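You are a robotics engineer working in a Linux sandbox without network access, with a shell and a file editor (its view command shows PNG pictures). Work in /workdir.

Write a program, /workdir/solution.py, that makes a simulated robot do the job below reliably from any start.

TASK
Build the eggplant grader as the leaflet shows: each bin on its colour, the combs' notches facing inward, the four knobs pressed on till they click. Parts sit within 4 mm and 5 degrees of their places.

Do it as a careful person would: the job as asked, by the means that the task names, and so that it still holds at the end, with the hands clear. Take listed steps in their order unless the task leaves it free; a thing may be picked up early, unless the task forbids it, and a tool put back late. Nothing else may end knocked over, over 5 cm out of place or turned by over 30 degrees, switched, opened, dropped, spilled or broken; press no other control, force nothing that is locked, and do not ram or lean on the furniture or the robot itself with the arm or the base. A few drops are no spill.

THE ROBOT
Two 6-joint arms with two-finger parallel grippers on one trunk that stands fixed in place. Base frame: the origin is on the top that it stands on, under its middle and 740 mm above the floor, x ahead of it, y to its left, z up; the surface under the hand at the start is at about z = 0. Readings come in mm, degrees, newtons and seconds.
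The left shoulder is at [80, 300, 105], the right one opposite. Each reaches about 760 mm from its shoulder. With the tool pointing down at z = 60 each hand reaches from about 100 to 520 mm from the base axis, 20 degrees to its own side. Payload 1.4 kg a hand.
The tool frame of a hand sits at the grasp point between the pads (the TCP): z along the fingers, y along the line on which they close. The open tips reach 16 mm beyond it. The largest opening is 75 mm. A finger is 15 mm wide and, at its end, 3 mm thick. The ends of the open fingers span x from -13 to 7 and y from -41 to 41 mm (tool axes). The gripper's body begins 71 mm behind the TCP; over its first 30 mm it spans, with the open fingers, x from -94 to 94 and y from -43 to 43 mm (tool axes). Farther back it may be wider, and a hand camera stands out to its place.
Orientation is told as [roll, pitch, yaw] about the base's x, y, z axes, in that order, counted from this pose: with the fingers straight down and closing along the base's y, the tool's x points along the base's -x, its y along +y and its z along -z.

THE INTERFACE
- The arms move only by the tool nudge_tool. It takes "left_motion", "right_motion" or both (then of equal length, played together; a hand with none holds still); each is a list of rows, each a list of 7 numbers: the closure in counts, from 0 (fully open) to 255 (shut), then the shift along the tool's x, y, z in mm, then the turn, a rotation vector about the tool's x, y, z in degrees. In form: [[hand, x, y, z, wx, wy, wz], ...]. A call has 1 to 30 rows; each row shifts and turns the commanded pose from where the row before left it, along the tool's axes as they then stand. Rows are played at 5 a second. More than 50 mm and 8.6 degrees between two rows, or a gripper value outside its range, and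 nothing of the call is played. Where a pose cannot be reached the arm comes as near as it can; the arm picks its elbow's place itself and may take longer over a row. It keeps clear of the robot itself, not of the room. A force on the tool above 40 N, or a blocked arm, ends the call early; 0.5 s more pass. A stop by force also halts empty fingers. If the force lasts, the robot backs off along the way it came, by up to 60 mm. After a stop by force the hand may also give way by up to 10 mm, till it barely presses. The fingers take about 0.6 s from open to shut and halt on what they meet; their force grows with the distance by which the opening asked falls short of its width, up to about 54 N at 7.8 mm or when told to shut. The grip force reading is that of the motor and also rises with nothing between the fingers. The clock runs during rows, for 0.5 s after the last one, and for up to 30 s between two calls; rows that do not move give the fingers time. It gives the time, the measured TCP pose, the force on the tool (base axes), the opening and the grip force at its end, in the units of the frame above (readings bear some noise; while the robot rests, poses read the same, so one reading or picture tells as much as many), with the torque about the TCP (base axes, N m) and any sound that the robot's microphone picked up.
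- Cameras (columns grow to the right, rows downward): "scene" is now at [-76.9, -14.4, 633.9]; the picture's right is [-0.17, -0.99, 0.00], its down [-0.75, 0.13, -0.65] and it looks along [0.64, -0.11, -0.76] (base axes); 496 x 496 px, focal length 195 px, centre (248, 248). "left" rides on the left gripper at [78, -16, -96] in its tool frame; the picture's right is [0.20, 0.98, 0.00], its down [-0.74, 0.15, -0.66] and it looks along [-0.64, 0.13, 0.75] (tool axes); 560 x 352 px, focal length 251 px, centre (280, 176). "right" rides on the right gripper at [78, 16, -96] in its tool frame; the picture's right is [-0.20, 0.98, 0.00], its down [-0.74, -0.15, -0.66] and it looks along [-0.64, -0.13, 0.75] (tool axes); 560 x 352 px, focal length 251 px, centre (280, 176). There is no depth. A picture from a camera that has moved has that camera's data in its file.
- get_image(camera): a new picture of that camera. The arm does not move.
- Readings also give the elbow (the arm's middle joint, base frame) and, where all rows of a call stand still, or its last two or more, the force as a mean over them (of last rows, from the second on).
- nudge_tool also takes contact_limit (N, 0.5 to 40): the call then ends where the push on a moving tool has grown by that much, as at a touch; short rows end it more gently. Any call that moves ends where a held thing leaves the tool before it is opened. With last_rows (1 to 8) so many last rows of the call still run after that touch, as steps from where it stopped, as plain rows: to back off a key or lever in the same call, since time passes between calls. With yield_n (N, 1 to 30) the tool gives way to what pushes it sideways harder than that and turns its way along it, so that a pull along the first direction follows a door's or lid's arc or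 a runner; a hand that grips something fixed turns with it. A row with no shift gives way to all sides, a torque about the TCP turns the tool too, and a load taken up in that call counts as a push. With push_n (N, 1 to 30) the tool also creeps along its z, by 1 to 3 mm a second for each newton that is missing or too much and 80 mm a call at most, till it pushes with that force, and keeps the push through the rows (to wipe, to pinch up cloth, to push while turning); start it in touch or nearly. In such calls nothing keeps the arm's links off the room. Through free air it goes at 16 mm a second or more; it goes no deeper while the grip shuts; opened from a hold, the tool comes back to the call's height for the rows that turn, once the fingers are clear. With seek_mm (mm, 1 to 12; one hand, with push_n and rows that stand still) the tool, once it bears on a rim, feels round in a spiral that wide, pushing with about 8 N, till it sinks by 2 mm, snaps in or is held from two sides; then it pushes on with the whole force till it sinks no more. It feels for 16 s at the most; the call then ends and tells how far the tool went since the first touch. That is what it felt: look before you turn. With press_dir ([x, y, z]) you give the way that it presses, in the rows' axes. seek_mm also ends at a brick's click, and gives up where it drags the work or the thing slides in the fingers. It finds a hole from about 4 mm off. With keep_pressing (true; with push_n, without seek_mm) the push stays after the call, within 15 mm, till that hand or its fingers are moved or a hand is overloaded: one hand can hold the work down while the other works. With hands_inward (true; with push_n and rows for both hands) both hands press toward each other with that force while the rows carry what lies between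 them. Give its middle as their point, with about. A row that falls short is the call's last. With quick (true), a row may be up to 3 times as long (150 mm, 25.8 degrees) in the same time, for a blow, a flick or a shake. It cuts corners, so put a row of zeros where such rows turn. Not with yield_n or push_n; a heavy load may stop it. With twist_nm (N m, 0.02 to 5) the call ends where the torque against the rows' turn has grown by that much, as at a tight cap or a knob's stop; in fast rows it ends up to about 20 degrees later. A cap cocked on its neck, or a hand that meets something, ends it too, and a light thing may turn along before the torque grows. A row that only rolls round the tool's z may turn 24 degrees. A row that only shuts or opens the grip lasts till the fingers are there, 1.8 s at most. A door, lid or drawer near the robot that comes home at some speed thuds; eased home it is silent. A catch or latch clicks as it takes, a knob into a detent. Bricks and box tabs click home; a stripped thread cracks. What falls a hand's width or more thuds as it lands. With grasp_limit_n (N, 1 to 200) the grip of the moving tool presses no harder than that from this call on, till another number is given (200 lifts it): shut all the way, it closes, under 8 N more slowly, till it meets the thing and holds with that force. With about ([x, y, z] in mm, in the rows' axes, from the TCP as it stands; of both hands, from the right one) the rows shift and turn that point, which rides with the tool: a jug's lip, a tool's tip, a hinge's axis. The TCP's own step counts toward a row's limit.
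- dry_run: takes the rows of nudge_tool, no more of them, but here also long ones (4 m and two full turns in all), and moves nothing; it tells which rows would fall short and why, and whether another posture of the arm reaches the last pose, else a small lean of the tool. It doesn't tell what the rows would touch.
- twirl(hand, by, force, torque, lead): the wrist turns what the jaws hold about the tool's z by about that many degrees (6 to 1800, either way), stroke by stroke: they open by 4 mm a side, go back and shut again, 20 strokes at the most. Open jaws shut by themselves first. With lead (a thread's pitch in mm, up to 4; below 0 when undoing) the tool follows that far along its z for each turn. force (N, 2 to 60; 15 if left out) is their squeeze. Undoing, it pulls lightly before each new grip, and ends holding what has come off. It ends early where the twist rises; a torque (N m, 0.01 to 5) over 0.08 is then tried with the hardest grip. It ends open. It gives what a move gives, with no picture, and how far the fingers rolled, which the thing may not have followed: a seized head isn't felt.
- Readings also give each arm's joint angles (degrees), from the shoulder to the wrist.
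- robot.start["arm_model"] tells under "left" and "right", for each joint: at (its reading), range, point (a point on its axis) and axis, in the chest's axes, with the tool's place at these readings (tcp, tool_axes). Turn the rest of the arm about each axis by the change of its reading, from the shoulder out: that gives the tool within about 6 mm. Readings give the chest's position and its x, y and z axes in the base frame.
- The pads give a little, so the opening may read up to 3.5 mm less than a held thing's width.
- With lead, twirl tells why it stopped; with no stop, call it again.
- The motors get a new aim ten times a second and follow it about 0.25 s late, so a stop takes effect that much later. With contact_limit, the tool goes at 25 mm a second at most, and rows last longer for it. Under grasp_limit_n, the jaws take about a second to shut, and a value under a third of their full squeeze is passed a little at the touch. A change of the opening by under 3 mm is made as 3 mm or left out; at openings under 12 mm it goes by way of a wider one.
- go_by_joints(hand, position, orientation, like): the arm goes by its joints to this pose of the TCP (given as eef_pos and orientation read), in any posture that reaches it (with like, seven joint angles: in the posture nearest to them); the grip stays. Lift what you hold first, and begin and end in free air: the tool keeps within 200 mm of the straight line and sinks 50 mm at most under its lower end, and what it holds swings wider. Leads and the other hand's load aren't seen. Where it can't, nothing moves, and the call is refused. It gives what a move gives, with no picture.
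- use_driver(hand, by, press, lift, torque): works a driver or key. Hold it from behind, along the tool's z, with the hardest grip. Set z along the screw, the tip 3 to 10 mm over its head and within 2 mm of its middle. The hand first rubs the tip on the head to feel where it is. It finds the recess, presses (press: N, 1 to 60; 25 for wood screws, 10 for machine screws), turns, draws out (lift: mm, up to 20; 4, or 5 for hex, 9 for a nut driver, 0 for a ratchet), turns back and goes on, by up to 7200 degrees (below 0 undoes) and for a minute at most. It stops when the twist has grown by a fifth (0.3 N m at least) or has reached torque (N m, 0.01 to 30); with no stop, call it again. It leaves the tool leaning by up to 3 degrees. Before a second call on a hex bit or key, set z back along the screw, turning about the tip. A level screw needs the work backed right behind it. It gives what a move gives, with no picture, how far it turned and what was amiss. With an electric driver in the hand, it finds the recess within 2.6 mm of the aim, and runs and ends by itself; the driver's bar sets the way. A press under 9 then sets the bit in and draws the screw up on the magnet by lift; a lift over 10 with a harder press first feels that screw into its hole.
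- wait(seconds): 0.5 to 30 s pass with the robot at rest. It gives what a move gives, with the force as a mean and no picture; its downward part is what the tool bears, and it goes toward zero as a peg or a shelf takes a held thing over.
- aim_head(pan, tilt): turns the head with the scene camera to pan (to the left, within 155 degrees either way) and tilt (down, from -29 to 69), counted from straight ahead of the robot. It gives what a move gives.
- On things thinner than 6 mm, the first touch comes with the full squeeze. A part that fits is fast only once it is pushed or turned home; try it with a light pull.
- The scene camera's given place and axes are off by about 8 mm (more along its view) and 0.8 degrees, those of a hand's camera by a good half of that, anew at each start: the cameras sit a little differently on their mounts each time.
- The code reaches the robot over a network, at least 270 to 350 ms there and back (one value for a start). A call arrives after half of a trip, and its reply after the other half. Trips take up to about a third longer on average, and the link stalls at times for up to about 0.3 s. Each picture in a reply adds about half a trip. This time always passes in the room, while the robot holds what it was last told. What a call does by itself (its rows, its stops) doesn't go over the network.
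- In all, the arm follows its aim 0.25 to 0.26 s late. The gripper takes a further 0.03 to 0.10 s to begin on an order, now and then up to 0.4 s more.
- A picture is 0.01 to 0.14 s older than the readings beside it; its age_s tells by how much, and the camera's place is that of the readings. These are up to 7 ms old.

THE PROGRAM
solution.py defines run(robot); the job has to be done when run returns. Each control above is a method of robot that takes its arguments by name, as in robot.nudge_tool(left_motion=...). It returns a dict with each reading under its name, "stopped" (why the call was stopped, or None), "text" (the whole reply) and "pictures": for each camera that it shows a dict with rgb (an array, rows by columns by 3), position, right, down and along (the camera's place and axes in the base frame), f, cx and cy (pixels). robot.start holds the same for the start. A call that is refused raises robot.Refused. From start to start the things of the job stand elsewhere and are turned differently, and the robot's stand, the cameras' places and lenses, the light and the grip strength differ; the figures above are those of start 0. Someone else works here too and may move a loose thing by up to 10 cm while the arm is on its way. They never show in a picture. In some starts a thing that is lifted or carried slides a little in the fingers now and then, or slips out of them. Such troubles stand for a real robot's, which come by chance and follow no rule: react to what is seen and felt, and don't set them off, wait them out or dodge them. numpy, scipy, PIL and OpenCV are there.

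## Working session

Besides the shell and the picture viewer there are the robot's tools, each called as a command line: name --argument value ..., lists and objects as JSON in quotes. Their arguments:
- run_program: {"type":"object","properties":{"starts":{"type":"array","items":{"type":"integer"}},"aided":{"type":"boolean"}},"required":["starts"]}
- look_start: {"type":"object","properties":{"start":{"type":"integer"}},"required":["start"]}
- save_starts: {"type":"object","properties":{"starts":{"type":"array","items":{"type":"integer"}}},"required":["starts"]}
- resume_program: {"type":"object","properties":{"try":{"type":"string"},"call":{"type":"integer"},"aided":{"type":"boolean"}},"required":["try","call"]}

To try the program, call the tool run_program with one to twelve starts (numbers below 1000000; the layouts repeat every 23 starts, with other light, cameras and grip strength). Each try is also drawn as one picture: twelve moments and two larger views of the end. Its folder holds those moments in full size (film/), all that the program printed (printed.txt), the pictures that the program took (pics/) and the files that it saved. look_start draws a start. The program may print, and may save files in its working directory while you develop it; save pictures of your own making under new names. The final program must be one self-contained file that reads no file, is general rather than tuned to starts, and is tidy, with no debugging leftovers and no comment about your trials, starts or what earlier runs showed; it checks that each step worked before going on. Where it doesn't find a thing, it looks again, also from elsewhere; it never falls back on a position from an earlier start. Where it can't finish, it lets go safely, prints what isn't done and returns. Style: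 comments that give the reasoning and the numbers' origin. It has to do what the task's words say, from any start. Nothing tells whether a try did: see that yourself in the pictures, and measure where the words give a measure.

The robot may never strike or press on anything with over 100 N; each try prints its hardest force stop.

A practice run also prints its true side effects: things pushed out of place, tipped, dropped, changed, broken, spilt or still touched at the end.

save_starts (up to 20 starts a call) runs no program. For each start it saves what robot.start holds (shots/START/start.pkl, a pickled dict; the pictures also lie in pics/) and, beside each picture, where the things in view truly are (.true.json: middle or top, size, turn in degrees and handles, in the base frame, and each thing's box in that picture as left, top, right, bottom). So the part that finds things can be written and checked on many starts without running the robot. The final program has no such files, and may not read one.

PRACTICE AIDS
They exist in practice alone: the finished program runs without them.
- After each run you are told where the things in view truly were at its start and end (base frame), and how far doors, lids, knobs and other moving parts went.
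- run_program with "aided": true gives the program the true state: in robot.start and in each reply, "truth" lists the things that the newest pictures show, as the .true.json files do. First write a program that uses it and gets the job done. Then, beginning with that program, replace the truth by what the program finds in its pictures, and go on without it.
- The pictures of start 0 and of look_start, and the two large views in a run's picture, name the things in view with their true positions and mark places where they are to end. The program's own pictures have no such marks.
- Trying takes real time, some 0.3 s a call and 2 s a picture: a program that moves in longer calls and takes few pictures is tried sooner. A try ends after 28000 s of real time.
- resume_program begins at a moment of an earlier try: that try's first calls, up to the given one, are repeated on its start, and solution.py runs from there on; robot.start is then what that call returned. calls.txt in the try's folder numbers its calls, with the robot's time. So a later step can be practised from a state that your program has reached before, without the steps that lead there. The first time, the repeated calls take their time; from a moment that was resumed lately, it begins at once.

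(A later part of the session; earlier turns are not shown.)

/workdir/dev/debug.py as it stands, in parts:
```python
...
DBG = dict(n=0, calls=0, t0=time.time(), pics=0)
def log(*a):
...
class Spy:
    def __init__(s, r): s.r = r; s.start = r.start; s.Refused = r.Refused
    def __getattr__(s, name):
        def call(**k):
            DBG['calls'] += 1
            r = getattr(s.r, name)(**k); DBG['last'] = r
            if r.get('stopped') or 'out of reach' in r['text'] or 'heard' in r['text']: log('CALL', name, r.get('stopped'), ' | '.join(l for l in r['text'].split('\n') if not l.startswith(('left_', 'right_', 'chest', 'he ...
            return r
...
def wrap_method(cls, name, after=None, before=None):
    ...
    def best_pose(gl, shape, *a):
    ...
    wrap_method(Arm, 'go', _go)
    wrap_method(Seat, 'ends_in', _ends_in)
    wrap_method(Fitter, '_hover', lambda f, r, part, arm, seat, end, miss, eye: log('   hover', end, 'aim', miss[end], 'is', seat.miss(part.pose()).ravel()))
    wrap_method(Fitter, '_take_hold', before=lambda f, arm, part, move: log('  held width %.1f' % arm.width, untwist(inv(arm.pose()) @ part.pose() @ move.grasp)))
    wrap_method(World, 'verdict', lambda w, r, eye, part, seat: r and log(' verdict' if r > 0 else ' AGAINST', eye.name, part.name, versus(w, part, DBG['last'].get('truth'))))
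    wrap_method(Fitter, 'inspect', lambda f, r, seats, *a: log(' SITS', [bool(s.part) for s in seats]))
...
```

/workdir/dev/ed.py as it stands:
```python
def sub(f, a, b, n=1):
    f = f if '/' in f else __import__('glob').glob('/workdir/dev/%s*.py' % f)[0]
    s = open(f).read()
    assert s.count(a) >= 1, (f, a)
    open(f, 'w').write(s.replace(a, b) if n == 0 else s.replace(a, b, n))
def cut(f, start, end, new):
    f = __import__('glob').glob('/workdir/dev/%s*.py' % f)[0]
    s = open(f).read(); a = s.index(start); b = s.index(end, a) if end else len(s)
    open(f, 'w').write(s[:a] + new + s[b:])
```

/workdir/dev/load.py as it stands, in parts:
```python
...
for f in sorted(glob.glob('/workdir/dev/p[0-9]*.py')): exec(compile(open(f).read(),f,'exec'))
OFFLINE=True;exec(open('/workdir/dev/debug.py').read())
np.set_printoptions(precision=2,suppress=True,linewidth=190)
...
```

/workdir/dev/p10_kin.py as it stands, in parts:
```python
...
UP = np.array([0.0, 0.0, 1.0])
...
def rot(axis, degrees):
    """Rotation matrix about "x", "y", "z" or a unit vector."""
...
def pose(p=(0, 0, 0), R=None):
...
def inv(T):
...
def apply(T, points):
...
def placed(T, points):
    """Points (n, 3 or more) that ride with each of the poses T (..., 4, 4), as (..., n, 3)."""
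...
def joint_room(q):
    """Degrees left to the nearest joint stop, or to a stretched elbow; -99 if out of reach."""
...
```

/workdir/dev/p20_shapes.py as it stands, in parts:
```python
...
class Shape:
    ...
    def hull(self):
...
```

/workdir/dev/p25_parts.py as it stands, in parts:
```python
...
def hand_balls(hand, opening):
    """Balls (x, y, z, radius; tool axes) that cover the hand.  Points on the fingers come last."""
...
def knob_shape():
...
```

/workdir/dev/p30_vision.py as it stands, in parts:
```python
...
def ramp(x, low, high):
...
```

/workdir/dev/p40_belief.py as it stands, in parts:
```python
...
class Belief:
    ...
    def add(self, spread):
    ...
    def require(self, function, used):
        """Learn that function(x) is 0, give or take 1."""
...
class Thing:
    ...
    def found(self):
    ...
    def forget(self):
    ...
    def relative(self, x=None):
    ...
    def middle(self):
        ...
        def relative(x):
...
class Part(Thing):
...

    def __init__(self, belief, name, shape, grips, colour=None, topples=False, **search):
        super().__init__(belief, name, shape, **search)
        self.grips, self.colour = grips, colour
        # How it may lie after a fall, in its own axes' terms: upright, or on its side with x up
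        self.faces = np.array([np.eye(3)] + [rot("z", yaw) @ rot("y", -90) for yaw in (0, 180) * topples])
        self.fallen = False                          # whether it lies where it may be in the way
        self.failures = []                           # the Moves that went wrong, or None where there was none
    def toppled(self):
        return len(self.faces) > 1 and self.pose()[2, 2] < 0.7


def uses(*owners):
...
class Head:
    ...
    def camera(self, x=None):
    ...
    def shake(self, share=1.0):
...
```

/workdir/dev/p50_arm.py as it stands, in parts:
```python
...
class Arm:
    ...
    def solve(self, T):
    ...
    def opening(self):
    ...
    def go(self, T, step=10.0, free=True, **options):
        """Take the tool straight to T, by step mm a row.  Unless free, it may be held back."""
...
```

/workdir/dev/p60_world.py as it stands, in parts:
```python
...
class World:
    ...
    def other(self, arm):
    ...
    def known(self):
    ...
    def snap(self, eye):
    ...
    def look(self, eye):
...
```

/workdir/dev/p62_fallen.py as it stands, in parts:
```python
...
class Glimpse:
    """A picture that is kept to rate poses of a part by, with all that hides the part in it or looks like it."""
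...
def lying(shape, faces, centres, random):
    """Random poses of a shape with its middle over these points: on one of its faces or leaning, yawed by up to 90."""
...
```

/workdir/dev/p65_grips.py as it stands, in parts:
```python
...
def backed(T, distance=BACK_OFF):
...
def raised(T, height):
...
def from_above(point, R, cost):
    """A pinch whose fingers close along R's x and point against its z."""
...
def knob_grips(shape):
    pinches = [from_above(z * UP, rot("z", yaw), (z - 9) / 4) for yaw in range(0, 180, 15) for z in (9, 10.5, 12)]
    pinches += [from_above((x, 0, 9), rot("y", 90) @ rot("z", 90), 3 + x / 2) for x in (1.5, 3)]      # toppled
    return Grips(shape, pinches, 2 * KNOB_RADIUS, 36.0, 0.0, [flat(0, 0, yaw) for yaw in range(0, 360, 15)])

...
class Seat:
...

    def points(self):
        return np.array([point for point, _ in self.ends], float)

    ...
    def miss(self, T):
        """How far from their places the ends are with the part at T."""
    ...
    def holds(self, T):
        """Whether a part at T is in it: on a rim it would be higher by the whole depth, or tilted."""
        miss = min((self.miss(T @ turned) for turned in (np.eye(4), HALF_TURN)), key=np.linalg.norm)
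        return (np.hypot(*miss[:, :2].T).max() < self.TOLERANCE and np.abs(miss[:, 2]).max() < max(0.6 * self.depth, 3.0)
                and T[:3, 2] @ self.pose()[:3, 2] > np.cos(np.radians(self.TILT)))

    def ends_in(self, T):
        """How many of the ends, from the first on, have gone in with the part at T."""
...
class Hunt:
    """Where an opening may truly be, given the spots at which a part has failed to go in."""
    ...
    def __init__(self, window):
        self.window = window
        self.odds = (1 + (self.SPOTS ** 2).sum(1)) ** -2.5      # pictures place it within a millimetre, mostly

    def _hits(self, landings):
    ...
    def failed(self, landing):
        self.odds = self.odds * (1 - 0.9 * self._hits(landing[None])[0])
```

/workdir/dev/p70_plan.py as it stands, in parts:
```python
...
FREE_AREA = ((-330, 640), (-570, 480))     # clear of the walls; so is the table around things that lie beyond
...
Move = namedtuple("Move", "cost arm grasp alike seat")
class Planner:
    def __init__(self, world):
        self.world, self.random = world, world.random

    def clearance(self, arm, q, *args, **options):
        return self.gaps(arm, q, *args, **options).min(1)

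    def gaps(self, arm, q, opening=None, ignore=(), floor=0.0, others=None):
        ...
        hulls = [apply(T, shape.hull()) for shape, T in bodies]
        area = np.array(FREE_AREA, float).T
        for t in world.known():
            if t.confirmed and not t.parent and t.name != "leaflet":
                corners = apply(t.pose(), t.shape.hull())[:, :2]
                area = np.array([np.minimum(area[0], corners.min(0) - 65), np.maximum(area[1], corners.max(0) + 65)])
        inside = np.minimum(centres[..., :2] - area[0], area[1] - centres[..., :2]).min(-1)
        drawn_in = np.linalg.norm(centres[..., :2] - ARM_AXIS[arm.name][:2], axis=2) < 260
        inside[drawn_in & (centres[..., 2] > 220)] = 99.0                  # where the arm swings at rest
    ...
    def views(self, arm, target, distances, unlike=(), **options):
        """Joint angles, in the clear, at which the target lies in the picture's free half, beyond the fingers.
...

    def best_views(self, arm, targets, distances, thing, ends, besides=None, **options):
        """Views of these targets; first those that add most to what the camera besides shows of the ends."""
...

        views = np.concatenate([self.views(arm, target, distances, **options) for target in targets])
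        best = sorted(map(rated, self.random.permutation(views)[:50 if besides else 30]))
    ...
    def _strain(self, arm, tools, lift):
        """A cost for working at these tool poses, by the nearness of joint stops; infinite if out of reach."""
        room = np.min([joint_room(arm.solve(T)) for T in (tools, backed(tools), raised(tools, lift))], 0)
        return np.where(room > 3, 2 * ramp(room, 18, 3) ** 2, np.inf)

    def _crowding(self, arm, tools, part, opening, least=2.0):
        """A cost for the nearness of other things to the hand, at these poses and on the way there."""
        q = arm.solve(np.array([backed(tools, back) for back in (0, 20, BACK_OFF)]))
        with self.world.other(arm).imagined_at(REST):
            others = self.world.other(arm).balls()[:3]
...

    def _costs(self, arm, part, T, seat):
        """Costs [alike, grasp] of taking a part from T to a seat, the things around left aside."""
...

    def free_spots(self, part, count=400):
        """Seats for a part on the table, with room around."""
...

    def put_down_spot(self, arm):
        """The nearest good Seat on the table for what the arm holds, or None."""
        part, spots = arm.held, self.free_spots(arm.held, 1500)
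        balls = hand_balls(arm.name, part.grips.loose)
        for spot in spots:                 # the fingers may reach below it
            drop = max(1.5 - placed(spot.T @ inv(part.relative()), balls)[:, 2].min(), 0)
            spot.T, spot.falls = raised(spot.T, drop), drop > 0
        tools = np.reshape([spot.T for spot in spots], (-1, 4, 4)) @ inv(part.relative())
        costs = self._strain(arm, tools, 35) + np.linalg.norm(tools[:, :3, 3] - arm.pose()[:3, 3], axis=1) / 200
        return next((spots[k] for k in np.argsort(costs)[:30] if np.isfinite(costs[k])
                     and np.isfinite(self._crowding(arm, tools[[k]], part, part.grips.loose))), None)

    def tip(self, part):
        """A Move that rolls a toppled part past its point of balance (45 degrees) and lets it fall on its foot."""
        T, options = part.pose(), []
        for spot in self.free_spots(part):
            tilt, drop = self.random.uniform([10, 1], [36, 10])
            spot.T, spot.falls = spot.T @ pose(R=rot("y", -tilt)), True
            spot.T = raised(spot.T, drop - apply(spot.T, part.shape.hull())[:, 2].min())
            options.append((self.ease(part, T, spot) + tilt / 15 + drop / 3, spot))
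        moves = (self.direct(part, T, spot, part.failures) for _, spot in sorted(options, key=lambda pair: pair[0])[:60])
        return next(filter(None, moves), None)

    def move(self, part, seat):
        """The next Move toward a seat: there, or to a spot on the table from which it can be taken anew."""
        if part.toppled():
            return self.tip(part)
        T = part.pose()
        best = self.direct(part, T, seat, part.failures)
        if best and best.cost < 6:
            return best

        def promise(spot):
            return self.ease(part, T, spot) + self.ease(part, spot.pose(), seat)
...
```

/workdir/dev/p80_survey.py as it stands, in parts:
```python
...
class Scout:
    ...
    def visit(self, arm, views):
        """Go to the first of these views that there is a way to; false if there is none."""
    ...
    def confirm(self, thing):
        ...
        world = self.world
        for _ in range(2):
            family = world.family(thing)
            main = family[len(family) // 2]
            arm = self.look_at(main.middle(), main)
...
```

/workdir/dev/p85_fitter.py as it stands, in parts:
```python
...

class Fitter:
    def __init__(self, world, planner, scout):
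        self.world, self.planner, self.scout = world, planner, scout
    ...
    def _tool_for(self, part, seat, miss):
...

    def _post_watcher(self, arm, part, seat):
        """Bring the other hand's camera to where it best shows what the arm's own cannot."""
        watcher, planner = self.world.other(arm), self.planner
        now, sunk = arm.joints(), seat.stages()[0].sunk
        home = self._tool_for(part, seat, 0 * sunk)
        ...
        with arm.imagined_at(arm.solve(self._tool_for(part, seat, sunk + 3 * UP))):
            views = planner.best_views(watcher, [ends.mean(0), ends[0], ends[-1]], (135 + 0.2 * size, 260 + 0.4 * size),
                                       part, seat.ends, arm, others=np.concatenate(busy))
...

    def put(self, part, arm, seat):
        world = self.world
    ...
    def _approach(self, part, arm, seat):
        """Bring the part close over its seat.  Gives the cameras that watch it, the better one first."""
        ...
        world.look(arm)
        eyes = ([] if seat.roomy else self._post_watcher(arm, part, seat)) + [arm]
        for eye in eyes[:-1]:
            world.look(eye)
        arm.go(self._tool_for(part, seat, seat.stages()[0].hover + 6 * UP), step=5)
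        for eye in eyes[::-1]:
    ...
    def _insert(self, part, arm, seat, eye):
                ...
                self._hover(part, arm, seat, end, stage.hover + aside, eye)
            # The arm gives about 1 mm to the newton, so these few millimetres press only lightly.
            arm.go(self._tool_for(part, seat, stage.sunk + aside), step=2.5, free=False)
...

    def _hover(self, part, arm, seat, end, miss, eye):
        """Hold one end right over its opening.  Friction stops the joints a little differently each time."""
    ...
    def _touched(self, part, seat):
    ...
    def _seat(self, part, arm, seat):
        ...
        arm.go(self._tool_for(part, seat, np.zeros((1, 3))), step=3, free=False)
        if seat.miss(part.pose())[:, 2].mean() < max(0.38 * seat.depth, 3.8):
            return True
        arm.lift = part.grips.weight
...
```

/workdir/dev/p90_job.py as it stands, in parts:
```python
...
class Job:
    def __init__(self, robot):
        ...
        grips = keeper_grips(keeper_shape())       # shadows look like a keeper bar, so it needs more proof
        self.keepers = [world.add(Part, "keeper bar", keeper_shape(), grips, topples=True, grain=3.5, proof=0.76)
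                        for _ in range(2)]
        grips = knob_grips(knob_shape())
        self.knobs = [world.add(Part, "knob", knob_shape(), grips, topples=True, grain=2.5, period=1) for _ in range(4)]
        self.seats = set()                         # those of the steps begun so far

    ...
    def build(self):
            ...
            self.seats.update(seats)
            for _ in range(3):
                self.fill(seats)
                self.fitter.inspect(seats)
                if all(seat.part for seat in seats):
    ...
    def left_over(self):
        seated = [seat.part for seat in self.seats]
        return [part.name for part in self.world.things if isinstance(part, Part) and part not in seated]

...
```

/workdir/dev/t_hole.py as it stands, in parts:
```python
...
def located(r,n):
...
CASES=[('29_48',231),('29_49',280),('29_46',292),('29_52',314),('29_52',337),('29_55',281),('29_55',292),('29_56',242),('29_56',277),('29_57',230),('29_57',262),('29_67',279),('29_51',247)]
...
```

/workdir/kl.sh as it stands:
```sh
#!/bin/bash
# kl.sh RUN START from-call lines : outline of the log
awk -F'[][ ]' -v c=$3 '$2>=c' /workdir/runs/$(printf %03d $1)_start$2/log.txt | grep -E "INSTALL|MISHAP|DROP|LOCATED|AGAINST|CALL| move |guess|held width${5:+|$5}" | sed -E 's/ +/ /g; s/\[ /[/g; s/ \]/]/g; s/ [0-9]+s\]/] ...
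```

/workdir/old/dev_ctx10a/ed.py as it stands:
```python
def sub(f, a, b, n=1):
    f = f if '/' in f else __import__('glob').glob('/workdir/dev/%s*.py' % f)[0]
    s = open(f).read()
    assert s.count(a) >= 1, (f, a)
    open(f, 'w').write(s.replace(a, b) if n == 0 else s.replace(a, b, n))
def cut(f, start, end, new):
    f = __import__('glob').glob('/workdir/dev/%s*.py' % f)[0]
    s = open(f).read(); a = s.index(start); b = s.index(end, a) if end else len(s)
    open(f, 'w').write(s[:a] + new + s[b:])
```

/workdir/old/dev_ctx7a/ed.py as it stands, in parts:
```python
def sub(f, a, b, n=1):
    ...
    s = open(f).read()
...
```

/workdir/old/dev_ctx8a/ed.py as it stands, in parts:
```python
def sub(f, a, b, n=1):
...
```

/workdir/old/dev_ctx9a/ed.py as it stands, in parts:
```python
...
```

```bash
cd /workdir && cp -r dev old/dev_ctx11a 2>/dev/null; cat > /tmp/e1.py <<'EOF'
exec(open('/workdir/dev/ed.py').read())
# ---- call cap for development runs
sub('/workdir/dev/debug.py', """            DBG['calls'] += 1
""", """            DBG['calls'] += 1
            if DBG['calls'] > globals().get('CAP', 1500): raise RuntimeError('call cap')
""")
# ---- ways to lie
sub('p40', """    def __init__(self, belief, name, shape, grips, colour=None, topples=False, **search):
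        super().__init__(belief, name, shape, **search)
        self.grips, self.colour = grips, colour
        # How it may lie after a fall, in its own axes' terms: upright, or on its side with x up
        self.faces = np.array([np.eye(3)] + [rot("z", yaw) @ rot("y", -90) for yaw in (0, 180) * topples])
""", """    def __init__(self, belief, name, shape, grips, colour=None, topples=(), **search):
        \"\"\"topples: the tilts about its y, from upright, at which it may come to rest after a fall.\"\"\"
        super().__init__(belief, name, shape, **search)
        self.grips, self.colour, self.topples = grips, colour, topples
        self.faces = np.array([np.eye(3)] + [rot("z", yaw) @ rot("y", -tilt) for tilt in topples for yaw in (0, 180)])
""")
sub('p40', """        return len(self.faces) > 1 and self.pose()[2, 2] < 0.7
""", """        return bool(self.topples) and self.pose()[2, 2] < 0.7
""")
sub('p90', "grips, topples=True, grain=3.5, proof=0.76)", "grips, topples=[90], grain=3.5, proof=0.76)")
sub('p90', """        self.knobs = [world.add(Part, "knob", knob_shape(), grips, topples=True, grain=2.5, period=1) for _ in range(4)]
""", """        self.knobs = [world.add(Part, "knob", knob_shape(), grips, topples=[90, 180], grain=2.5, period=1)
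                      for _ in range(4)]
""")
sub('p65', """    pinches = [from_above(z * UP, rot("z", yaw), (z - 9) / 4) for yaw in range(0, 180, 15) for z in (9, 10.5, 12)]
    pinches += [from_above((x, 0, 9), rot("y", 90) @ rot("z", 90), 3 + x / 2) for x in (1.5, 3)]      # toppled
""", """    \"\"\"Upright; on its side, across it or by its ends; on its head.\"\"\"
    pinches = [from_above(z * UP, rot("z", yaw), (z - 9) / 4) for yaw in range(0, 180, 15) for z in (9, 10.5, 12)]
    pinches += [from_above((x, 0, 9), rot("y", 90) @ rot("z", yaw), 3 + x / 2) for x in (0, 1.5, 3) for yaw in (0, 90)]
    pinches += [from_above(z * UP, rot("z", yaw) @ rot("y", 180), 3) for yaw in range(0, 180, 15) for z in (6, 8)]
""")
# ---- planner
sub('p70', """        self.world, self.random = world, world.random

""", """        self.world, self.random = world, world.random
        self.area = np.array(FREE_AREA, float).T

""")
sub('p70', """        area = np.array(FREE_AREA, float).T
        for t in world.known():
            if t.confirmed and not t.parent and t.name != "leaflet":
                corners = apply(t.pose(), t.shape.hull())[:, :2]
                area = np.array([np.minimum(area[0], corners.min(0) - 65), np.maximum(area[1], corners.max(0) + 65)])
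        inside = np.minimum(centres[..., :2] - area[0], area[1] - centres[..., :2]).min(-1)
""", """        for t in world.known():
            if t.confirmed and not t.parent and t.name != "leaflet":
                corners = apply(t.pose(), t.shape.hull())[:, :2]
                self.area = [np.minimum(self.area[0], corners.min(0) - 65), np.maximum(self.area[1], corners.max(0) + 65)]
        inside = np.minimum(centres[..., :2] - self.area[0], self.area[1] - centres[..., :2]).min(-1)
""")
sub('p70', "def best_views(self, arm, targets, distances, thing, ends, besides=None, **options):", "def best_views(self, arm, targets, distances, thing, ends, besides=None, unlike=(), **options):")
sub('p70', "self.views(arm, target, distances, **options) for target in targets", "self.views(arm, target, distances, unlike, **options) for target in targets")
cut('p70', "    def _costs(self, arm, part, T, seat):", "    def free_spots(", '''    def _taking(self, arm, part, T):
        """Costs of the grasps for a part at T, the things around left aside."""
        tools = T @ part.grips.poses
        return np.where(tools[:, 2, 2] < -0.3, part.grips.costs + self._strain(arm, tools, 35), np.inf)

    def _costs(self, arm, part, taking, seat):
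        """Costs [alike, grasp] of putting a part into a seat, added to those of taking it."""
        there = seat.pose() @ part.grips.alike[:, None] @ part.grips.poses
        # A rod that was taken from one side and is put down from the other has its fingers askew.
        costs = taking + (there[..., 2, 1] / 0.6) ** 2 + np.where(there[..., 2, 2] > -0.5, np.inf, 0)
        costs[np.isfinite(costs)] += self._strain(arm, there[np.isfinite(costs)], seat.lift)
        return costs

    def ease(self, part, T, seat):
        return min(self._costs(arm, part, self._taking(arm, part, T), seat).min() for arm in self.world.arms)

    def direct(self, part, T, seat, failures=()):
        """The cheapest Move that takes a part from T to a seat in one grasp, or None.  It avoids grasps that have failed."""
        grips, moves = part.grips, []
        for arm in self.world.arms:
            costs = self._costs(arm, part, self._taking(arm, part, T), seat)
            for grasp in (failed.grasp for failed in failures if failed and failed.arm is arm):
                costs += 3 * np.exp(-np.linalg.norm(grips.poses[:, :3, :3] - grasp[:3, :3], axis=(1, 2)) ** 2 / 0.2)
            usable = np.argsort(costs.min(0))[:min(np.isfinite(costs.min(0)).sum(), 250)]
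            if not len(usable):
                continue
            costs = costs[:, usable] + self._crowding(arm, T @ grips.poses[usable], part, grips.wide, failures)
            best = np.argsort(costs, axis=None)[:min(np.isfinite(costs).sum(), 250)]
            if not len(best):
                continue
            alike, grasp = np.unravel_index(best, costs.shape)
            there = seat.pose() @ grips.alike[alike] @ grips.poses[usable[grasp]]
            total = costs[alike, grasp] + self._crowding(arm, there, part, grips.loose)
            k = total.argmin()
            if np.isfinite(total[k]):
                moves.append(Move(total[k], arm, grips.poses[usable[grasp[k]]], grips.alike[alike[k]], seat))
        return min(moves, key=lambda move: move.cost, default=None)

''')
sub('p70', '''    def _crowding(self, arm, tools, part, opening, least=2.0):
        """A cost for the nearness of other things to the hand, at these poses and on the way there."""
''', '''    def _crowding(self, arm, tools, part, opening, failures=()):
        """A cost for the nearness of other things to the hand, at these poses and on the way there.

        Each time that no Move was found, the fingers may crowd the neighbours more.
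        """
        least = max(2.0 - 2 * failures.count(None), -4.0)
''')
cut('p70', "    def put_down_spot(self, arm):", "    def move(self, part, seat):", '''    def put_down_spot(self, arm):
        """The nearest good Seat on the table for what the arm holds, or None.  It need not be upright there."""
        part, spots, costs = arm.held, [], []
        grasp, balls = inv(part.relative()), hand_balls(arm.name, part.grips.loose)
        for spot in self.free_spots(part, 1500):
            tilt = self.random.choice([0, 25, 60, 90, 120]) if part.topples else 0
            drop = max(1.5 - placed(spot.tilted(tilt, 0).T @ grasp, balls)[:, 2].min(), 0)      # the hand may reach below it
            spots.append(spot.tilted(tilt, drop))
            costs.append(tilt / 45 + drop / 3)
        tools = np.reshape([spot.T for spot in spots], (-1, 4, 4)) @ grasp
        costs = costs + self._strain(arm, tools, 35) + np.linalg.norm(tools[:, :3, 3] - arm.pose()[:3, 3], axis=1) / 200
        return next((spots[k] for k in np.argsort(costs)[:60] if np.isfinite(costs[k])
                     and np.isfinite(self._crowding(arm, tools[[k]], part, part.grips.loose))), None)

    def tip(self, part):
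        """A Move that rolls a toppled part past its point of balance (45 degrees) and lets it fall on its foot,
        or else one that lays it on its side where that can be done.  The hand leans by 75 degrees at the most."""
        T, options, takings = part.pose(), [], {}
        for arm in self.world.arms:
            costs = takings[arm] = self._taking(arm, part, T)
            tools = T @ part.grips.poses[np.isfinite(costs)]
            if len(tools):
                costs[np.isfinite(costs)] += self._crowding(arm, tools, part, part.grips.wide, part.failures)
        for spot in self.free_spots(part):
            tilt, drop = self.random.uniform([10, 1], [36, 10])
            tipped, laid = spot.tilted(tilt, drop), spot.tilted(90 + (T[2, 2] < -0.7) * tilt, drop / 2)
            for seat, later in ((tipped, 0), (laid, 6 + self.ease(part, spot.tilted(90, 0).T, tipped))):
                now = min(self._costs(arm, part, taking, seat).min() for arm, taking in takings.items())
                options += [(now + later + tilt / 15 + drop / 3, seat)] * (now + later < np.inf)
        options.sort(key=lambda pair: pair[0])
        return next(filter(None, (self.direct(part, T, seat, part.failures) for _, seat in options[:200])), None)

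''')
sub('p65', '''    def points(self):
''', '''    def tilted(self, tilt, drop):
        """A copy of this Seat on the table, at which the part is let go tilted about its y and so many mm up."""
        seat, T = copy(self), self.T @ pose(R=rot("y", -tilt))
        seat.T, seat.falls = raised(T, drop - apply(T, self.parts[0].shape.hull())[:, 2].min()), tilt + drop > 0
        return seat

    def points(self):
''')
sub('p65', '''        return (np.hypot(*miss[:, :2].T).max() < self.TOLERANCE and np.abs(miss[:, 2]).max() < max(0.6 * self.depth, 3.0)
                and T[:3, 2] @ self.pose()[:3, 2] > np.cos(np.radians(self.TILT)))
''', '''        aside = miss[:, :2].mean(0, keepdims=True) if self.roomy else miss[:, :2]      # a bin may be yawed in its cell
        return (np.hypot(*aside.T).max() < self.TOLERANCE and np.abs(miss[:, 2]).max() < max(0.6 * self.depth, 3.0)
                and T[:3, 2] @ self.pose()[:3, 2] > np.cos(np.radians(self.TILT)))
''')
sub('p65', '''        self.window = window
        self.odds''', '''        self.window, self.misses = window, 0
        self.odds''')
sub('p65', '''        self.odds = self.odds * (1 - 0.9 * self._hits(landing[None])[0])
''', '''        self.odds = self.odds * (1 - 0.9 * self._hits(landing[None])[0])
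        self.misses += 1
''')
EOF
python3 /tmp/e1.py; sed -n 1,45p dev/p10_kin.py; grep -n "def ik" -A50 dev/p10_kin.py; grep -n "def hull" -A6 dev/p20_shapes.py
```

```text
import re
from collections import namedtuple
from contextlib import contextmanager, suppress
from functools import lru_cache, partial
from itertools import cycle

import numpy as np
import cv2
from scipy.linalg import block_diag
from scipy.ndimage import gaussian_filter1d
from scipy.optimize import linear_sum_assignment
from scipy.sparse.csgraph import dijkstra
from scipy.spatial import ConvexHull
from scipy.spatial.distance import cdist
from scipy.spatial.transform import Rotation

# ---------------------------------------------------------------------------
# Poses (4 x 4 matrices, mm) and the arms' kinematics
# ---------------------------------------------------------------------------

DOWN = np.diag([-1.0, 1.0, -1.0])      # the tool's axes at orientation [0, 0, 0]
UP = np.array([0.0, 0.0, 1.0])
HANDS = ("left", "right")


def rot(axis, degrees):
    """Rotation matrix about "x", "y", "z" or a unit vector."""
    if isinstance(axis, str):
        axis = np.eye(3)["xyz".index(axis)]
    return turn(np.asarray(axis, float) * degrees)


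def pose(p=(0, 0, 0), R=None):
    T = np.eye(4)
    T[:3, 3] = p
    if R is not None:
        T[:3, :3] = R
    return T


def flat(x, y, yaw, z=0.0):
    """Pose of a thing that stands level."""
    return pose((x, y, z), rot("z", yaw))


163:def ik(hand, T):
164-    """Joint angles (elbow up) for tool poses (..., 4, 4); NaN where the arm is too short."""
165-    R = T[..., :3, :3]
166-    cross = T[..., :3, 3] - R @ WRIST_TO_TCP - ARM_AXIS[hand]
167-    q1 = np.degrees(np.arctan2(cross[..., 1], cross[..., 0]))
168-    M = turns(2, -q1) @ R @ DOWN      # = Ry(pitch) Rx(90 - q5) Rz(-q6)
169-    q5 = 90 + np.degrees(np.arcsin(np.clip(M[..., 1, 2], -1, 1)))
170-    pitch = np.arctan2(M[..., 0, 2], M[..., 2, 2])
171-    q6 = -np.degrees(np.arctan2(M[..., 1, 0], M[..., 1, 1]))
172-    out = np.hypot(cross[..., 0], cross[..., 1]) + WRIST_DROP * np.sin(pitch) - SHOULDER[0]
173-    up = cross[..., 2] + WRIST_DROP * np.cos(pitch) - SHOULDER[1]
174-    span = np.hypot(out, up)
175-    with np.errstate(invalid="ignore"):
176-        bend = np.arccos((span ** 2 - UPPER_ARM ** 2 - FOREARM ** 2) / (2 * UPPER_ARM * FOREARM))
177-    q2 = np.degrees(np.arctan2(out, up)
178-                    - np.arctan2(FOREARM * np.sin(bend), UPPER_ARM + FOREARM * np.cos(bend)))
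179-    q3 = np.degrees(bend) + FOREARM_KINK
180-    q4 = 180 + np.degrees(pitch) - q2 - q3
181-    return np.stack([q1, q2, q3, q4, q5, q6], -1)
182-
183-
184-def joint_room(q):
185-    """Degrees left to the nearest joint stop, or to a stretched elbow; -99 if out of reach."""
186-    low = np.maximum(Q_LOW, [-140, -50, FOREARM_KINK + 14, -88, 20, -118])
187-    high = np.minimum(Q_HIGH, [140, 100, 165, 88, 160, 118])
188-    return np.nan_to_num(np.minimum(q - low, high - q).min(-1), nan=-99.0)
189-
190-
191-def read_pose(reading, hand):
192-    R = Rotation.from_euler("xyz", reading[hand + "_orientation"], degrees=True).as_matrix()
193-    return pose(reading[hand + "_eef_pos"], R @ DOWN)
15:def hull_planes(corners):
16-    """Outward planes (n, d; n.x + d <= 0 inside) of a convex solid."""
17-    planes = ConvexHull(corners).equations
18-    same = np.abs(planes[:, None] - planes[None]).max(-1) < 1e-5
19-    return planes[~np.tril(same, -1).any(1)]
20-
21-
--
105:    def hull(self):
106-        return box_corners(*zip(self.low, self.high))
107-
108-    def outline(self, eye, up):
109-        """All edges as seen from eye, as an array (n, 2, 3); eye and up are in the shape's axes."""
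110-        edges = list(self.edges)
111-        for a, b, wall in np.array(self.rims, float):
```

```bash
cd /workdir && cat > /tmp/e2.py <<'EOF'
exec(open('/workdir/dev/ed.py').read())
sub('p10', "from functools import", "from copy import copy\nfrom functools import")
sub('p85', '''class Fitter:
''', '''HELD_BACK = 3.0              # mm: a hand that stays so far above its aim has set its part on a rim


class Fitter:
''')
sub('p85', '''    def _post_watcher(self, arm, part, seat):
        """Bring the other hand's camera to where it best shows what the arm's own cannot."""
        watcher, planner = self.world.other(arm), self.planner
''', '''    def _post_watcher(self, arm, part, seat, unlike=()):
        """Bring the other hand's camera to where it best shows what the arm's own cannot.  False if that fails."""
        watcher = self.world.other(arm)
''')
cut('p85', "            views = planner.best_views(watcher, [ends.mean(0)", "    def put(self, part, arm, seat):", '''            views = self.planner.best_views(watcher, [ends.mean(0), ends[0], ends[-1]], (135 + 0.2 * size, 260 + 0.4 * size),
                                            part, seat.ends, arm, unlike, others=np.concatenate(busy))
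        return self.scout.visit(watcher, views)

''')
sub('p85', '''        for _ in range(3):
            eyes = self._approach(part, arm, seat)
''', '''        for _ in range(2):
            eyes = self._approach(part, arm, seat)
''')
sub('p85', '''        eyes = ([] if seat.roomy else self._post_watcher(arm, part, seat)) + [arm]
        for eye in eyes[:-1]:
            world.look(eye)
''', '''        eyes = [arm]
        if not seat.roomy and self._post_watcher(arm, part, seat):
            eyes.insert(0, world.other(arm))
            blur = self.planner.blur(eyes[0], part, seat.ends)[:, 0, 0]
            seat.ends = [seat.ends[k] for k in np.argsort(blur)]      # the end that shows better goes in first
            world.look(eyes[0])
''')
cut('p85', "            # The arm gives about 1 mm to the newton", "    def _hover(", '''            held_back = self._sink(part, arm, seat, end, stage.sunk + aside)
            self.world.look(eye)
            if part.missed:
                return False
            done = min(seat.ends_in(part.pose()), end if held_back else 2)
            if done == len(seat.ends) or not seat.parent:
                return True
            done = min(done, len(stages) - 1)
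            if done == end:
                hunts[end].failed((seat.miss(part.pose()) - stage.hover)[end, :2])
                # One camera tells little along its line of sight, so it is moved when the misses add up.
                if hunts[end].misses % 3 == 0 and not seat.roomy and self._post_watcher(arm, part, seat, eye.camera()[:3, 3]):
                    eye, hunts[end] = self.world.other(arm), Hunt(stage.window)
                    self.world.look(eye)
            end = done
        return False

    def _sink(self, part, arm, seat, end, miss):
        """Lower one end into its opening.  True if it is felt to rest on a pin's tip, which tells its height.

        The arm gives about 1 mm to the newton, so these few millimetres press only lightly.
        """
        def above_tip(x):
            return (part.pose(x) @ np.r_[seat.points()[end], 1] - seat.parent.pose(x) @ top)[2:3] / 0.6

        aim = self._tool_for(part, seat, miss)
        arm.go(aim, step=2.5, free=False)
        self._touched(part, seat)
        if seat.roomy or seat.slide or arm.pose()[2, 3] - aim[2, 3] < HELD_BACK:
            return False
        top = seat.relative() @ np.r_[seat.points()[end] + seat.depth * UP, 1]
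        if abs(seat.miss(part.pose())[end, 2] - seat.depth) < 4.5:
            arm.shake()
            self.world.belief.require(above_tip, uses(part, seat.parent))
        return True

''')
sub('p85', '''        if seat.miss(part.pose())[:, 2].mean() < max(0.38 * seat.depth, 3.8):
''', '''        if seat.miss(part.pose())[:, 2].mean() < max(0.38 * seat.depth, 3.8) or not seat.parent:
''')
sub('p90', '''        seated = [seat.part for seat in self.seats]
''', '''        seated = [seat.part for seat in self.seats if seat.part and seat.part.found() and seat.holds(seat.part.pose())]
''')
sub('/workdir/dev/debug.py', "    wrap_method(Seat, 'ends_in', _ends_in)\n", "    wrap_method(Seat, 'ends_in', _ends_in)\n    wrap_method(Fitter, '_sink', lambda f, r, part, arm, seat, end, miss: r and log('   HELD BACK', end, seat.miss(part.pose()).ravel()))\n    wrap_method(Fitter, '_post_watcher', lambda f, r, part, arm, seat, unlike=(): len(unlike) and log('   REPOST', r))\n")
EOF
python3 /tmp/e2.py; OMP_NUM_THREADS=1 timeout 570 python3 dev/t_noway.py run knob
```

```text
Traceback (most recent call last):
  File "/workdir/dev/t_noway.py", line 27, in <module>
    t=time.time();m=pl.move(part,seat)
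                    ~~~~~~~^^^^^^^^^^^
  File "/workdir/dev/p70_plan.py", line 278, in move
    return self.tip(part)
           ~~~~~~~~^^^^^^
  File "/workdir/dev/p70_plan.py", line 271, in tip
    options += [(now + later + tilt / 15 + drop / 3, seat)] * (now + later < np.inf)
               ~~~~~~~~~~~~~~~~~~~~~~~~~~~~~~~~~~~~~~~~~~~~~^~~~~~~~~~~~~~~~~~~~~~~~
TypeError: can't multiply sequence by non-int of type 'numpy.bool'
```

```bash
cd /workdir && cat > /tmp/e3.py <<'EOF'
exec(open('/workdir/dev/ed.py').read())
sub('p70', """                options += [(now + later + tilt / 15 + drop / 3, seat)] * (now + later < np.inf)
        options.sort(key=lambda pair: pair[0])
        return next(filter(None, (self.direct(part, T, seat, part.failures) for _, seat in options[:200])), None)
""", """                options.append((now + later + tilt / 15 + drop / 3, seat))
        options.sort(key=lambda pair: pair[0])
        moves = (self.direct(part, T, seat, part.failures) for cost, seat in options[:200] if np.isfinite(cost))
        return next(filter(None, moves), None)
""")
EOF
python3 /tmp/e3.py; OMP_NUM_THREADS=1 timeout 570 python3 dev/t_noway.py run knob & OMP_NUM_THREADS=1 timeout 570 python3 dev/t_noway.py run e > /tmp/o2.txt; wait; cat /tmp/o2.txt
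```

```text
29_52 p314 knob at [ 401. -328.   10.] up [-0.72  0.7   0.01]: none x0 right cost 10.1 [172. 164.  14.] up 0.82 lean 45/lean 56 7s
29_55 p281 knob at [354. 179.  10.] up [-0.9   0.43  0.  ]: none x0 left cost 5.7 [407. 347.  13.] up 0.85 lean 0/lean 59 8s
29_55 p292 knob at [ 443. -246.    9.] up [1.   0.04 0.02]: none x0 right cost 6.6 [ 433. -471.    9.] up 0.85 lean 8/lean 58 8s
29_55 p303 knob at [347. 139.   9.] up [-1.    0.09  0.01]: none x0 left cost 7.4 [437. 299.  13.] up 0.85 lean 23/lean 59 9s
29_55 p331 knob at [351. 187.   9.] up [-0.96  0.27  0.04]: none x0 left cost 8.3 [459. 168.  11.] up 0.82 lean 37/lean 58 12s
29_56 p242 knob at [222. -45.  11.] up [ 0.14 -0.99  0.03]: none x0 left cost 8.6 [453. 197.  10.] up 0.84 lean 30/lean 59 8s
29_56 p277 knob at [529. -16.  10.] up [-0.68  0.73  0.02]: none x4 6s
29_61 p30 knob at [ 613. -408.   11.] up [-0.03  0.05  1.  ]: none x4 8s
29_67 p279 knob at [ 115. -114.    9.] up [-0.37  0.93 -0.  ]: none x0 right cost 5.3 [ 349. -355.   10.] up 0.84 lean 7/lean 57 14s
29_67 p319 knob at [ 199. -122.    9.] up [ 0.83 -0.56  0.02]: none x0 left cost 3.1 [456. 295.  10.] up 0.00 lean 8/lean 8 8s
29_55 p92 green comb at [262. 282.  73.] up [-0.  0.  1.]: none x0 left cost 8.0 [ 371. -137.   -0.] up 1.00 lean 30/lean 30 3s
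29_58 p194 keeper bar at [400. 326.   9.] up [ 0.39 -0.92 -0.01]: none x0 left cost 3.0 [327. 306.  11.] up 0.00 lean 0/lean 0 1s
29_67 p221 keeper bar at [293. 246.   9.] up [ 0.15 -0.99  0.  ]: none x0 left cost 4.2 [352. 350.  11.] up 0.00 lean 0/lean 0 1s
```

```bash
cd /workdir && cat > /tmp/e4.py <<'EOF'
exec(open('/workdir/dev/ed.py').read())
sub('p70', '''        """A cost for working at these tool poses, by the nearness of joint stops; infinite if out of reach."""
        room = np.min([joint_room(arm.solve(T)) for T in (tools, backed(tools), raised(tools, lift))], 0)
        return np.where(room > 3, 2 * ramp(room, 18, 3) ** 2, np.inf)
''', '''        """A cost for working at these tool poses, by the nearness of joint stops; infinite if out of reach.

        The fingers have to point downward, and neither may lie under what they hold.
        """
        room = np.min([joint_room(arm.solve(T)) for T in (tools, backed(tools), raised(tools, lift))], 0)
        handy = (tools[:, 2, 2] < -0.48) & (np.abs(tools[:, 2, 1]) < 0.75)
        return np.where(handy & (room > 3), 2 * ramp(room, 18, 3) ** 2, np.inf)
''')
sub('p70', '''        tools = T @ part.grips.poses
        return np.where(tools[:, 2, 2] < -0.3, part.grips.costs + self._strain(arm, tools, 35), np.inf)
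''', '''        return part.grips.costs + self._strain(arm, T @ part.grips.poses, 35)
''')
sub('p70', "(there[..., 2, 1] / 0.6) ** 2 + np.where(there[..., 2, 2] > -0.5, np.inf, 0)", "(there[..., 2, 1] / 0.6) ** 2")
EOF
python3 /tmp/e4.py; OMP_NUM_THREADS=1 timeout 570 python3 dev/t_noway.py run knob & OMP_NUM_THREADS=1 timeout 570 python3 dev/t_noway.py run e > /tmp/o2.txt; wait; cat /tmp/o2.txt; cat dev/t_loc.py | head -40
```

```text
29_52 p314 knob at [ 401. -328.   10.] up [-0.72  0.7   0.01]: none x0 right cost 7.4 [ 465. -107.   10.] up 0.00 lean 15/lean 21 6s
29_55 p281 knob at [354. 179.  10.] up [-0.9   0.43  0.  ]: none x0 left cost 5.3 [404. -57.  10.] up 0.00 lean 7/lean 8 9s
29_55 p292 knob at [ 443. -246.    9.] up [1.   0.04 0.02]: none x0 right cost 3.0 [ 372. -358.   10.] up 0.00 lean 1/lean 15 9s
29_55 p303 knob at [347. 139.   9.] up [-1.    0.09  0.01]: none x0 left cost 5.3 [463. 321.  10.] up 0.00 lean 23/lean 23 7s
29_55 p331 knob at [351. 187.   9.] up [-0.96  0.27  0.04]: none x0 left cost 3.7 [422.  22.  11.] up 0.00 lean 2/lean 0 13s
29_56 p242 knob at [222. -45.  11.] up [ 0.14 -0.99  0.03]: none x0 left cost 5.0 [ 195. -116.   10.] up 0.00 lean 22/lean 8 8s
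29_56 p277 knob at [529. -16.  10.] up [-0.68  0.73  0.02]: none x4 7s
29_61 p30 knob at [ 613. -408.   11.] up [-0.03  0.05  1.  ]: none x4 8s
29_67 p279 knob at [ 115. -114.    9.] up [-0.37  0.93 -0.  ]: none x0 right cost 4.9 [ 424. -477.   13.] up 0.81 lean 8/lean 47 19s
29_67 p319 knob at [ 199. -122.    9.] up [ 0.83 -0.56  0.02]: none x0 left cost 3.1 [456. 295.  10.] up 0.00 lean 8/lean 8 9s
29_55 p92 green comb at [262. 282.  73.] up [-0.  0.  1.]: none x0 left cost 8.0 [ 371. -137.   -0.] up 1.00 lean 30/lean 30 3s
29_58 p194 keeper bar at [400. 326.   9.] up [ 0.39 -0.92 -0.01]: none x4 0s
29_67 p221 keeper bar at [293. 246.   9.] up [ 0.15 -0.99  0.  ]: none x4 1s
# t_loc.py kind [indices]: multi-view search on the practice drops
exec(open('/workdir/dev/load.py').read())
D=pickle.load(open('/workdir/dev/drops27.pkl','rb'))
kind=sys.argv[1];only=[int(a) for a in sys.argv[2:]]
FACES={'knob':[np.eye(3),rot('y',-90)],'bar':[np.eye(3),rot('y',-90)]}
for i,k in enumerate(D):
    if not k['name'].endswith(kind) or not k['t'] or only and i not in only: continue
    t0=time.time();G=[]
    for n in k['snaps']:
        j,eye=snap(k['run'],n);part=j.world.things[k['thing']];G.append(Glimpse(j.world,eye,part.shape))
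    t1=time.time();rnd=np.random.default_rng(0);sh=part.shape
    faces=np.array(FACES.get(kind,[np.eye(3)]))
    def rate(P,m): return np.mean([g.score(P,m) for g in G],0)-0.02*np.sqrt(np.degrees(np.arccos(np.clip((P[:,2,:3]@faces[:,2].T).max(1),-1,1))))-0.01*np.sqrt(np.abs(placed(P,sh.hull())[...,2].min(1)))
    c=k['before'][:3,3]+rnd.normal(size=(30000,3))*rnd.choice([20,50,100],(30000,1))
    P,S=climb(lying(sh,FACES.get(kind,[np.eye(3)]),c,rnd),rate,sh,rnd)
    T=P[0];t=k['t'];ax=T[:3,1] if kind=='rod' else T[:3,2]
    print(i,k['run'],len(G),'score %.2f'%S[0],np.array([g.score(P[:1],1.6)[0] for g in G]),'err',apply(T,sh.middle())-k['true'],'tilt %.0f/%d'%(np.degrees(np.arccos(ax[2])),t['tilt']),'yaw %.0f/%d'%(yaw_of(T),t['yaw']),'%.0fs'%(time.time()-t1))
    if only:
        for g in (G+G[-1:]*4)[:4]:
            size=int(os.environ.get('SZ',330));half=0.6*np.linalg.norm(sh.high-sh.low)+8
            p=apply(inv(g.camera)@T,sh.middle());c=g.picture.project(p);r=half*g.picture.f/max(np.linalg.norm(p),50);s=2*r/size
            im=cv2.warpAffine(g.picture.rgb[...,::-1].astype(np.uint8),np.array([[s,0,c[0]-r],[0,s,c[1]-r]]),(size,size),flags=cv2.INTER_CUBIC|cv2.WARP_INVERSE_MAP)
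            C=inv(g.camera)@T
            m=cv2.warpAffine((g.maps[...,2]<1).astype(np.uint8),np.array([[s,0,c[0]-r],[0,s,c[1]-r]]),(size,size),flags=cv2.WARP_INVERSE_MAP)>0;im[m,0]=255
            for e in sh.outline(inv(C)[:3,3],np.zeros(3)) if kind!='knob' else [[(0,0,0),(0,0,-9)]]+[[p,p] for p in ring((0,0,0),9.3,14)]:
                for q in (g.picture.project(apply(C,dotted(e,8)))-c+r)/s: cv2.circle(im,tuple(int(v) for v in q),1,(0,255,0),-1)
            im=im[::-1,::-1].copy();cv2.putText(im,'%d'%i,(3,14),0,.45,(0,255,255));globals().setdefault('OUT',[]).append(im)
if only: cv2.imwrite('/workdir/v/a.png',hcat(OUT,8 if size<300 else 4))
```

```bash
cd /workdir && cat > /tmp/e5.py <<'EOF'
exec(open('/workdir/dev/ed.py').read())
sub('p70', '''The fingers have to point downward, and neither may lie under what they hold.''', '''The fingers have to point downward, and one that lies under the part is a last resort.''')
sub('p70', '''        handy = (tools[:, 2, 2] < -0.48) & (np.abs(tools[:, 2, 1]) < 0.75)
        return np.where(handy & (room > 3), 2 * ramp(room, 18, 3) ** 2, np.inf)
''', '''        costs = 2 * ramp(room, 18, 3) ** 2 + 12 * (np.abs(tools[:, 2, 1]) > 0.75)
        return np.where((room > 3) & (tools[:, 2, 2] < -0.48), costs, np.inf)
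''')
EOF
python3 /tmp/e5.py; OMP_NUM_THREADS=1 timeout 570 python3 dev/t_noway.py run keeper; ./kl.sh 29 58 588 14; ./kl.sh 29 67 646 24; cat > dev/t_loc2.py <<'EOF'
# t_loc2.py : best_pose with the present faces on the knob cases
exec(open('/workdir/dev/t_hole.py').read().split("if __name__")[0])
for r,n in CASES:
    n0=located(r,n)
    before=snap(r,n0,False)[0].world;k=[i for i,t in enumerate(before.things) if t.name=='knob' and not t.found()][0]
    j,eye=snap(r,n);part=j.world.things[k];T0=part.pose();G=[]
    for m in list(range(n0,n+1))[-4:]:
        j,eye=snap(r,m);part.forget();G.append(Glimpse(j.world,eye,part.shape))
    rnd=np.random.default_rng(0);c=apply(T0,part.shape.middle())+45*rnd.standard_t(3,(30000,3))
    T,s=best_pose(G,part.shape,part.faces,lying(part.shape,part.faces,c,rnd),rnd)
    print(r,n,'%.2f'%s,apply(T,part.shape.middle()).round(),'axis',T[:3,2].round(2),'was',T0[:3,2].round(2),flush=True)
EOF
OMP_NUM_THREADS=1 python3 dev/t_loc2.py
```

```text
29_58 p194 keeper bar at [400. 326.   9.] up [ 0.39 -0.92 -0.01]: none x1 left cost 18.0 [492. 308.  12.] up 0.86 lean 0/lean 59 1s
29_67 p221 keeper bar at [293. 246.   9.] up [ 0.15 -0.99  0.  ]: none x1 left cost 4.2 [143. 170.  12.] up 0.00 lean 0/lean 0 1s
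[588 p194] guess 0.91 [57 89 110 94 109] [399.7 325.9 8.8] yaw 33 up [10. 0. 0.]
[588 p194] LOCATED keeper bar TRUE [-412.1 142.7 8.] z[0.0, 16.0] tilt 90
[588 p194] INSTALL keeper bar [397.1 332.3 8.9] -> [328.3 -240.6 92.5]
[588 p194] move None
[588 p194] MISHAP no way to take the keeper bar to its place
[593 p196] guess 0.70 [70 71] [400.4 325.4 7.5] yaw -71 up [10. -0. -0.]
[595 p197] guess 0.84 [67 74 116] [399.8 325.4 8.] yaw -37 up [10. 0. -0.]
[598 p198] guess 0.92 [67 74 116 112] [399.8 325.4 8.] yaw -67 up [10. -0. -0.]
[598 p198] LOCATED keeper bar TRUE [-412.1 142.7 8.] z[0.0, 16.0] tilt 90
[598 p198] INSTALL keeper bar [349.4 221. 0.3] -> [292.3 41.2 117.6]
[598 p198] move left cost 2.5 direct lean 22 grasp [0. 15. 10.] lean 23
[607 p200] held width 15.0 [1.2 -0.6 -0.3 0. 0.4 0.2]
[610 p201] DROP keeper bar lift [350. 220.9 31.3]
[610 p201] MISHAP dropped the keeper bar (lift)
[646 p221] guess 0.70 [40 53 84 110] [293.1 246. 9.1] yaw 64 up [10. 0.1 0.1]
[646 p221] LOCATED keeper bar TRUE [-355. -62. 8.] z[0.0, 16.0] tilt 90
[646 p221] INSTALL keeper bar [292.4 252.8 8.9] -> [345.7 -251.3 92.5]
[646 p221] move None
[646 p221] MISHAP no way to take the keeper bar to its place
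[651 p223] guess 0.69 [48 93] [293.6 245.1 8.9] yaw 39 up [10. 0. 0.]
[653 p224] guess 0.78 [48 93 95] [293.6 245.1 8.7] yaw 106 up [10. -0. 0.]
[656 p225] guess 0.78 [49 92 95 79] [293.5 245.4 9.] yaw 41 up [10. 0. 0.]
[656 p225] LOCATED keeper bar TRUE [-355. -62. 8.] z[0.0, 16.0] tilt 90
[656 p225] INSTALL keeper bar [291.5 252.6 9.4] -> [345.8 -251.3 92.5]
[656 p225] move None
[656 p225] MISHAP no way to take the keeper bar to its place
[660 p227] guess 0.57 [87 49] [294.2 244.5 10.6] yaw 100 up [8.6 -0.1 5.1]
[662 p228] guess 0.71 [87 48 109] [293.5 244.2 10.4] yaw 99 up [8.6 0. 5.1]
[664 p229] guess 0.71 [87 48 110 81] [293.5 244.3 10.4] yaw 99 up [8.6 0. 5.1]
[664 p229] LOCATED keeper bar TRUE [-355. -62. 8.] z[0.0, 16.0] tilt 90
[664 p229] INSTALL keeper bar [293. 248.8 8.4] -> [345.8 -251.3 92.5]
[664 p229] move None
[664 p229] MISHAP no way to take the keeper bar to its place
[669 p231] guess 0.71 [52 103] [293.5 245.9 9.] yaw -81 up [9.8 -0. -1.8]
[672 p232] guess 0.80 [47 95 108] [293.9 245.9 9.7] yaw 106 up [10. -0. 0.2]
[674 p233] guess 0.80 [46 95 108 82] [293.6 246.1 9.7] yaw 116 up [10. -0.1 0.2]
[674 p233] LOCATED keeper bar TRUE [-355. -62. 8.] z[0.0, 16.0] tilt 90
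[674 p233] INSTALL keeper bar [292.8 252.9 9.7] -> [345.8 -251.3 92.5]
29_48 231 0.49 [ 324. -549.   10.] axis [-0.61  0.79  0.  ] was [-0.73  0.68  0.03]
29_49 280 0.78 [ 481. -352.   10.] axis [-0.01  0.   -1.  ] was [-0.01  0.01  1.  ]
29_46 292 0.61 [ 525. -288.    9.] axis [-0.73  0.68 -0.  ] was [-0.71  0.71  0.01]
29_52 314 0.62 [ 401. -328.   10.] axis [-0.71  0.71  0.01] was [-0.72  0.7   0.01]
29_52 337 0.69 [468. -20.   8.] axis [-0.  0. -1.] was [ 0. -0.  1.]
29_55 281 0.68 [354. 179.  11.] axis [-0.89  0.45  0.  ] was [-0.9   0.43  0.  ]
29_55 292 0.71 [ 442. -246.    9.] axis [1.   0.01 0.02] was [1.   0.04 0.02]
29_56 242 0.60 [222. -46.  11.] axis [ 0.26 -0.96  0.  ] was [ 0.14 -0.99  0.03]
29_56 277 0.52 [528. -16.   9.] axis [-0.81  0.59  0.02] was [-0.68  0.73  0.02]
29_57 230 0.62 [ 318. -520.    9.] axis [ 0.97  0.24 -0.  ] was [0.97 0.23 0.02]
29_57 262 0.61 [ 241. -332.    9.] axis [ 0. -0. -1.] was [-0.02  0.01  1.  ]
29_67 279 0.70 [ 115. -114.   10.] axis [-0.39  0.92 -0.03] was [-0.37  0.93 -0.  ]
29_51 247 0.56 [ 433. -371.   10.] axis [ 0.   -0.01  1.  ] was [0.   0.08 1.  ]
```

```bash
cd /workdir && ./kl.sh 29 58 680 22 | grep -v guess; echo; ./kl.sh 29 67 675 26 | grep -v guess
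```

```text
[701 p232] LOCATED keeper bar TRUE [-218.3 -145. 7.] z[0.0, 14.0] tilt 0
[701 p232] INSTALL keeper bar [138.9 97.4 1.7] -> [328.2 -240.9 92.7]
[701 p232] move right cost 1.6 direct lean 15 grasp [0. 0. 8.5] lean 15
[715 p234] held width 15.0 [-0.2 -1. 0.8 0.6 0.1 0.1]
[751 p247] INSTALL knob [513.6 -357.1 -0.1] -> [422.5 -230.7 106.1]
[751 p247] move right cost 1.6 direct lean 15 grasp [0. 0. 10.5] lean 15
[763 p249] held width 18.1 [0.2 0.3 0.9 -0.1 -0.1 -0.1]
[784 p256] CALL nudge_tool None heard: snap
[790 p258] INSTALL knob [473.1 -294.7 -0.2] -> [198.9 27.8 132.2]
[790 p258] move right cost 2.2 direct lean 30 grasp [0. 0. 10.5] lean 29
[801 p260] held width 18.0 [-0. 0.6 0.1 -0.1 0. -0.2]
[804 p261] DROP knob lift [473.3 -295.7 61.]
[804 p261] MISHAP dropped the knob (lift)
[816 p265] LOCATED knob 
[816 p265] INSTALL knob [473.9 -295.5 -0.4] -> [235.8 -255.3 106.4]
[816 p265] move right cost 2.2 direct lean 22 grasp [0. 0. 10.5] lean 22

[689 p239] LOCATED keeper bar TRUE [-355. -62. 8.] z[0.0, 16.0] tilt 90
[689 p239] INSTALL keeper bar [294.5 239.1 9.1] -> [345.8 -251.4 92.5]
[689 p239] move left cost 15.3 via [431.5 366.3] lean 1 grasp [5. -30. 6.9] lean 58
[696 p241] held width 13.3 [0.3 0.5 0.7 -0.1 -0.1 0.1]
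[720 p250] LOCATED keeper bar TRUE [-472. 76. 7.] z[0.0, 14.0] tilt 0
[720 p250] INSTALL keeper bar [436.5 362. 0.1] -> [345.8 -251.4 92.5]
[720 p250] move left cost 6.0 via [158.1 109.9] lean 0 grasp [0. 0. 8.5] lean 0
[729 p252] held width 15.2 [-0.6 0.5 -0.6 -0.1 -0.2 0.]
[745 p257] INSTALL keeper bar [156.7 110.1 0.] -> [345.8 -251.5 92.5]
[745 p257] move right cost 1.9 direct lean 15 grasp [0. 0. 10.] lean 15
[754 p259] held width 15.2 [-0.3 -0.6 0. -0. 0.1 -0.1]
[787 p272] INSTALL knob [118.4 -132.3 -0.] -> [257.2 29.1 131.8]
[787 p272] move right cost 2.0 direct lean 30 grasp [0. 0. 10.5] lean 30
[796 p274] held width 17.8 [-0.5 -0.4 0.1 0. -0.3 -0.5]
[799 p275] DROP knob travel 0.11 [127.9 -130.3 37.9]
[799 p275] MISHAP dropped the knob (travel 0.11)
```

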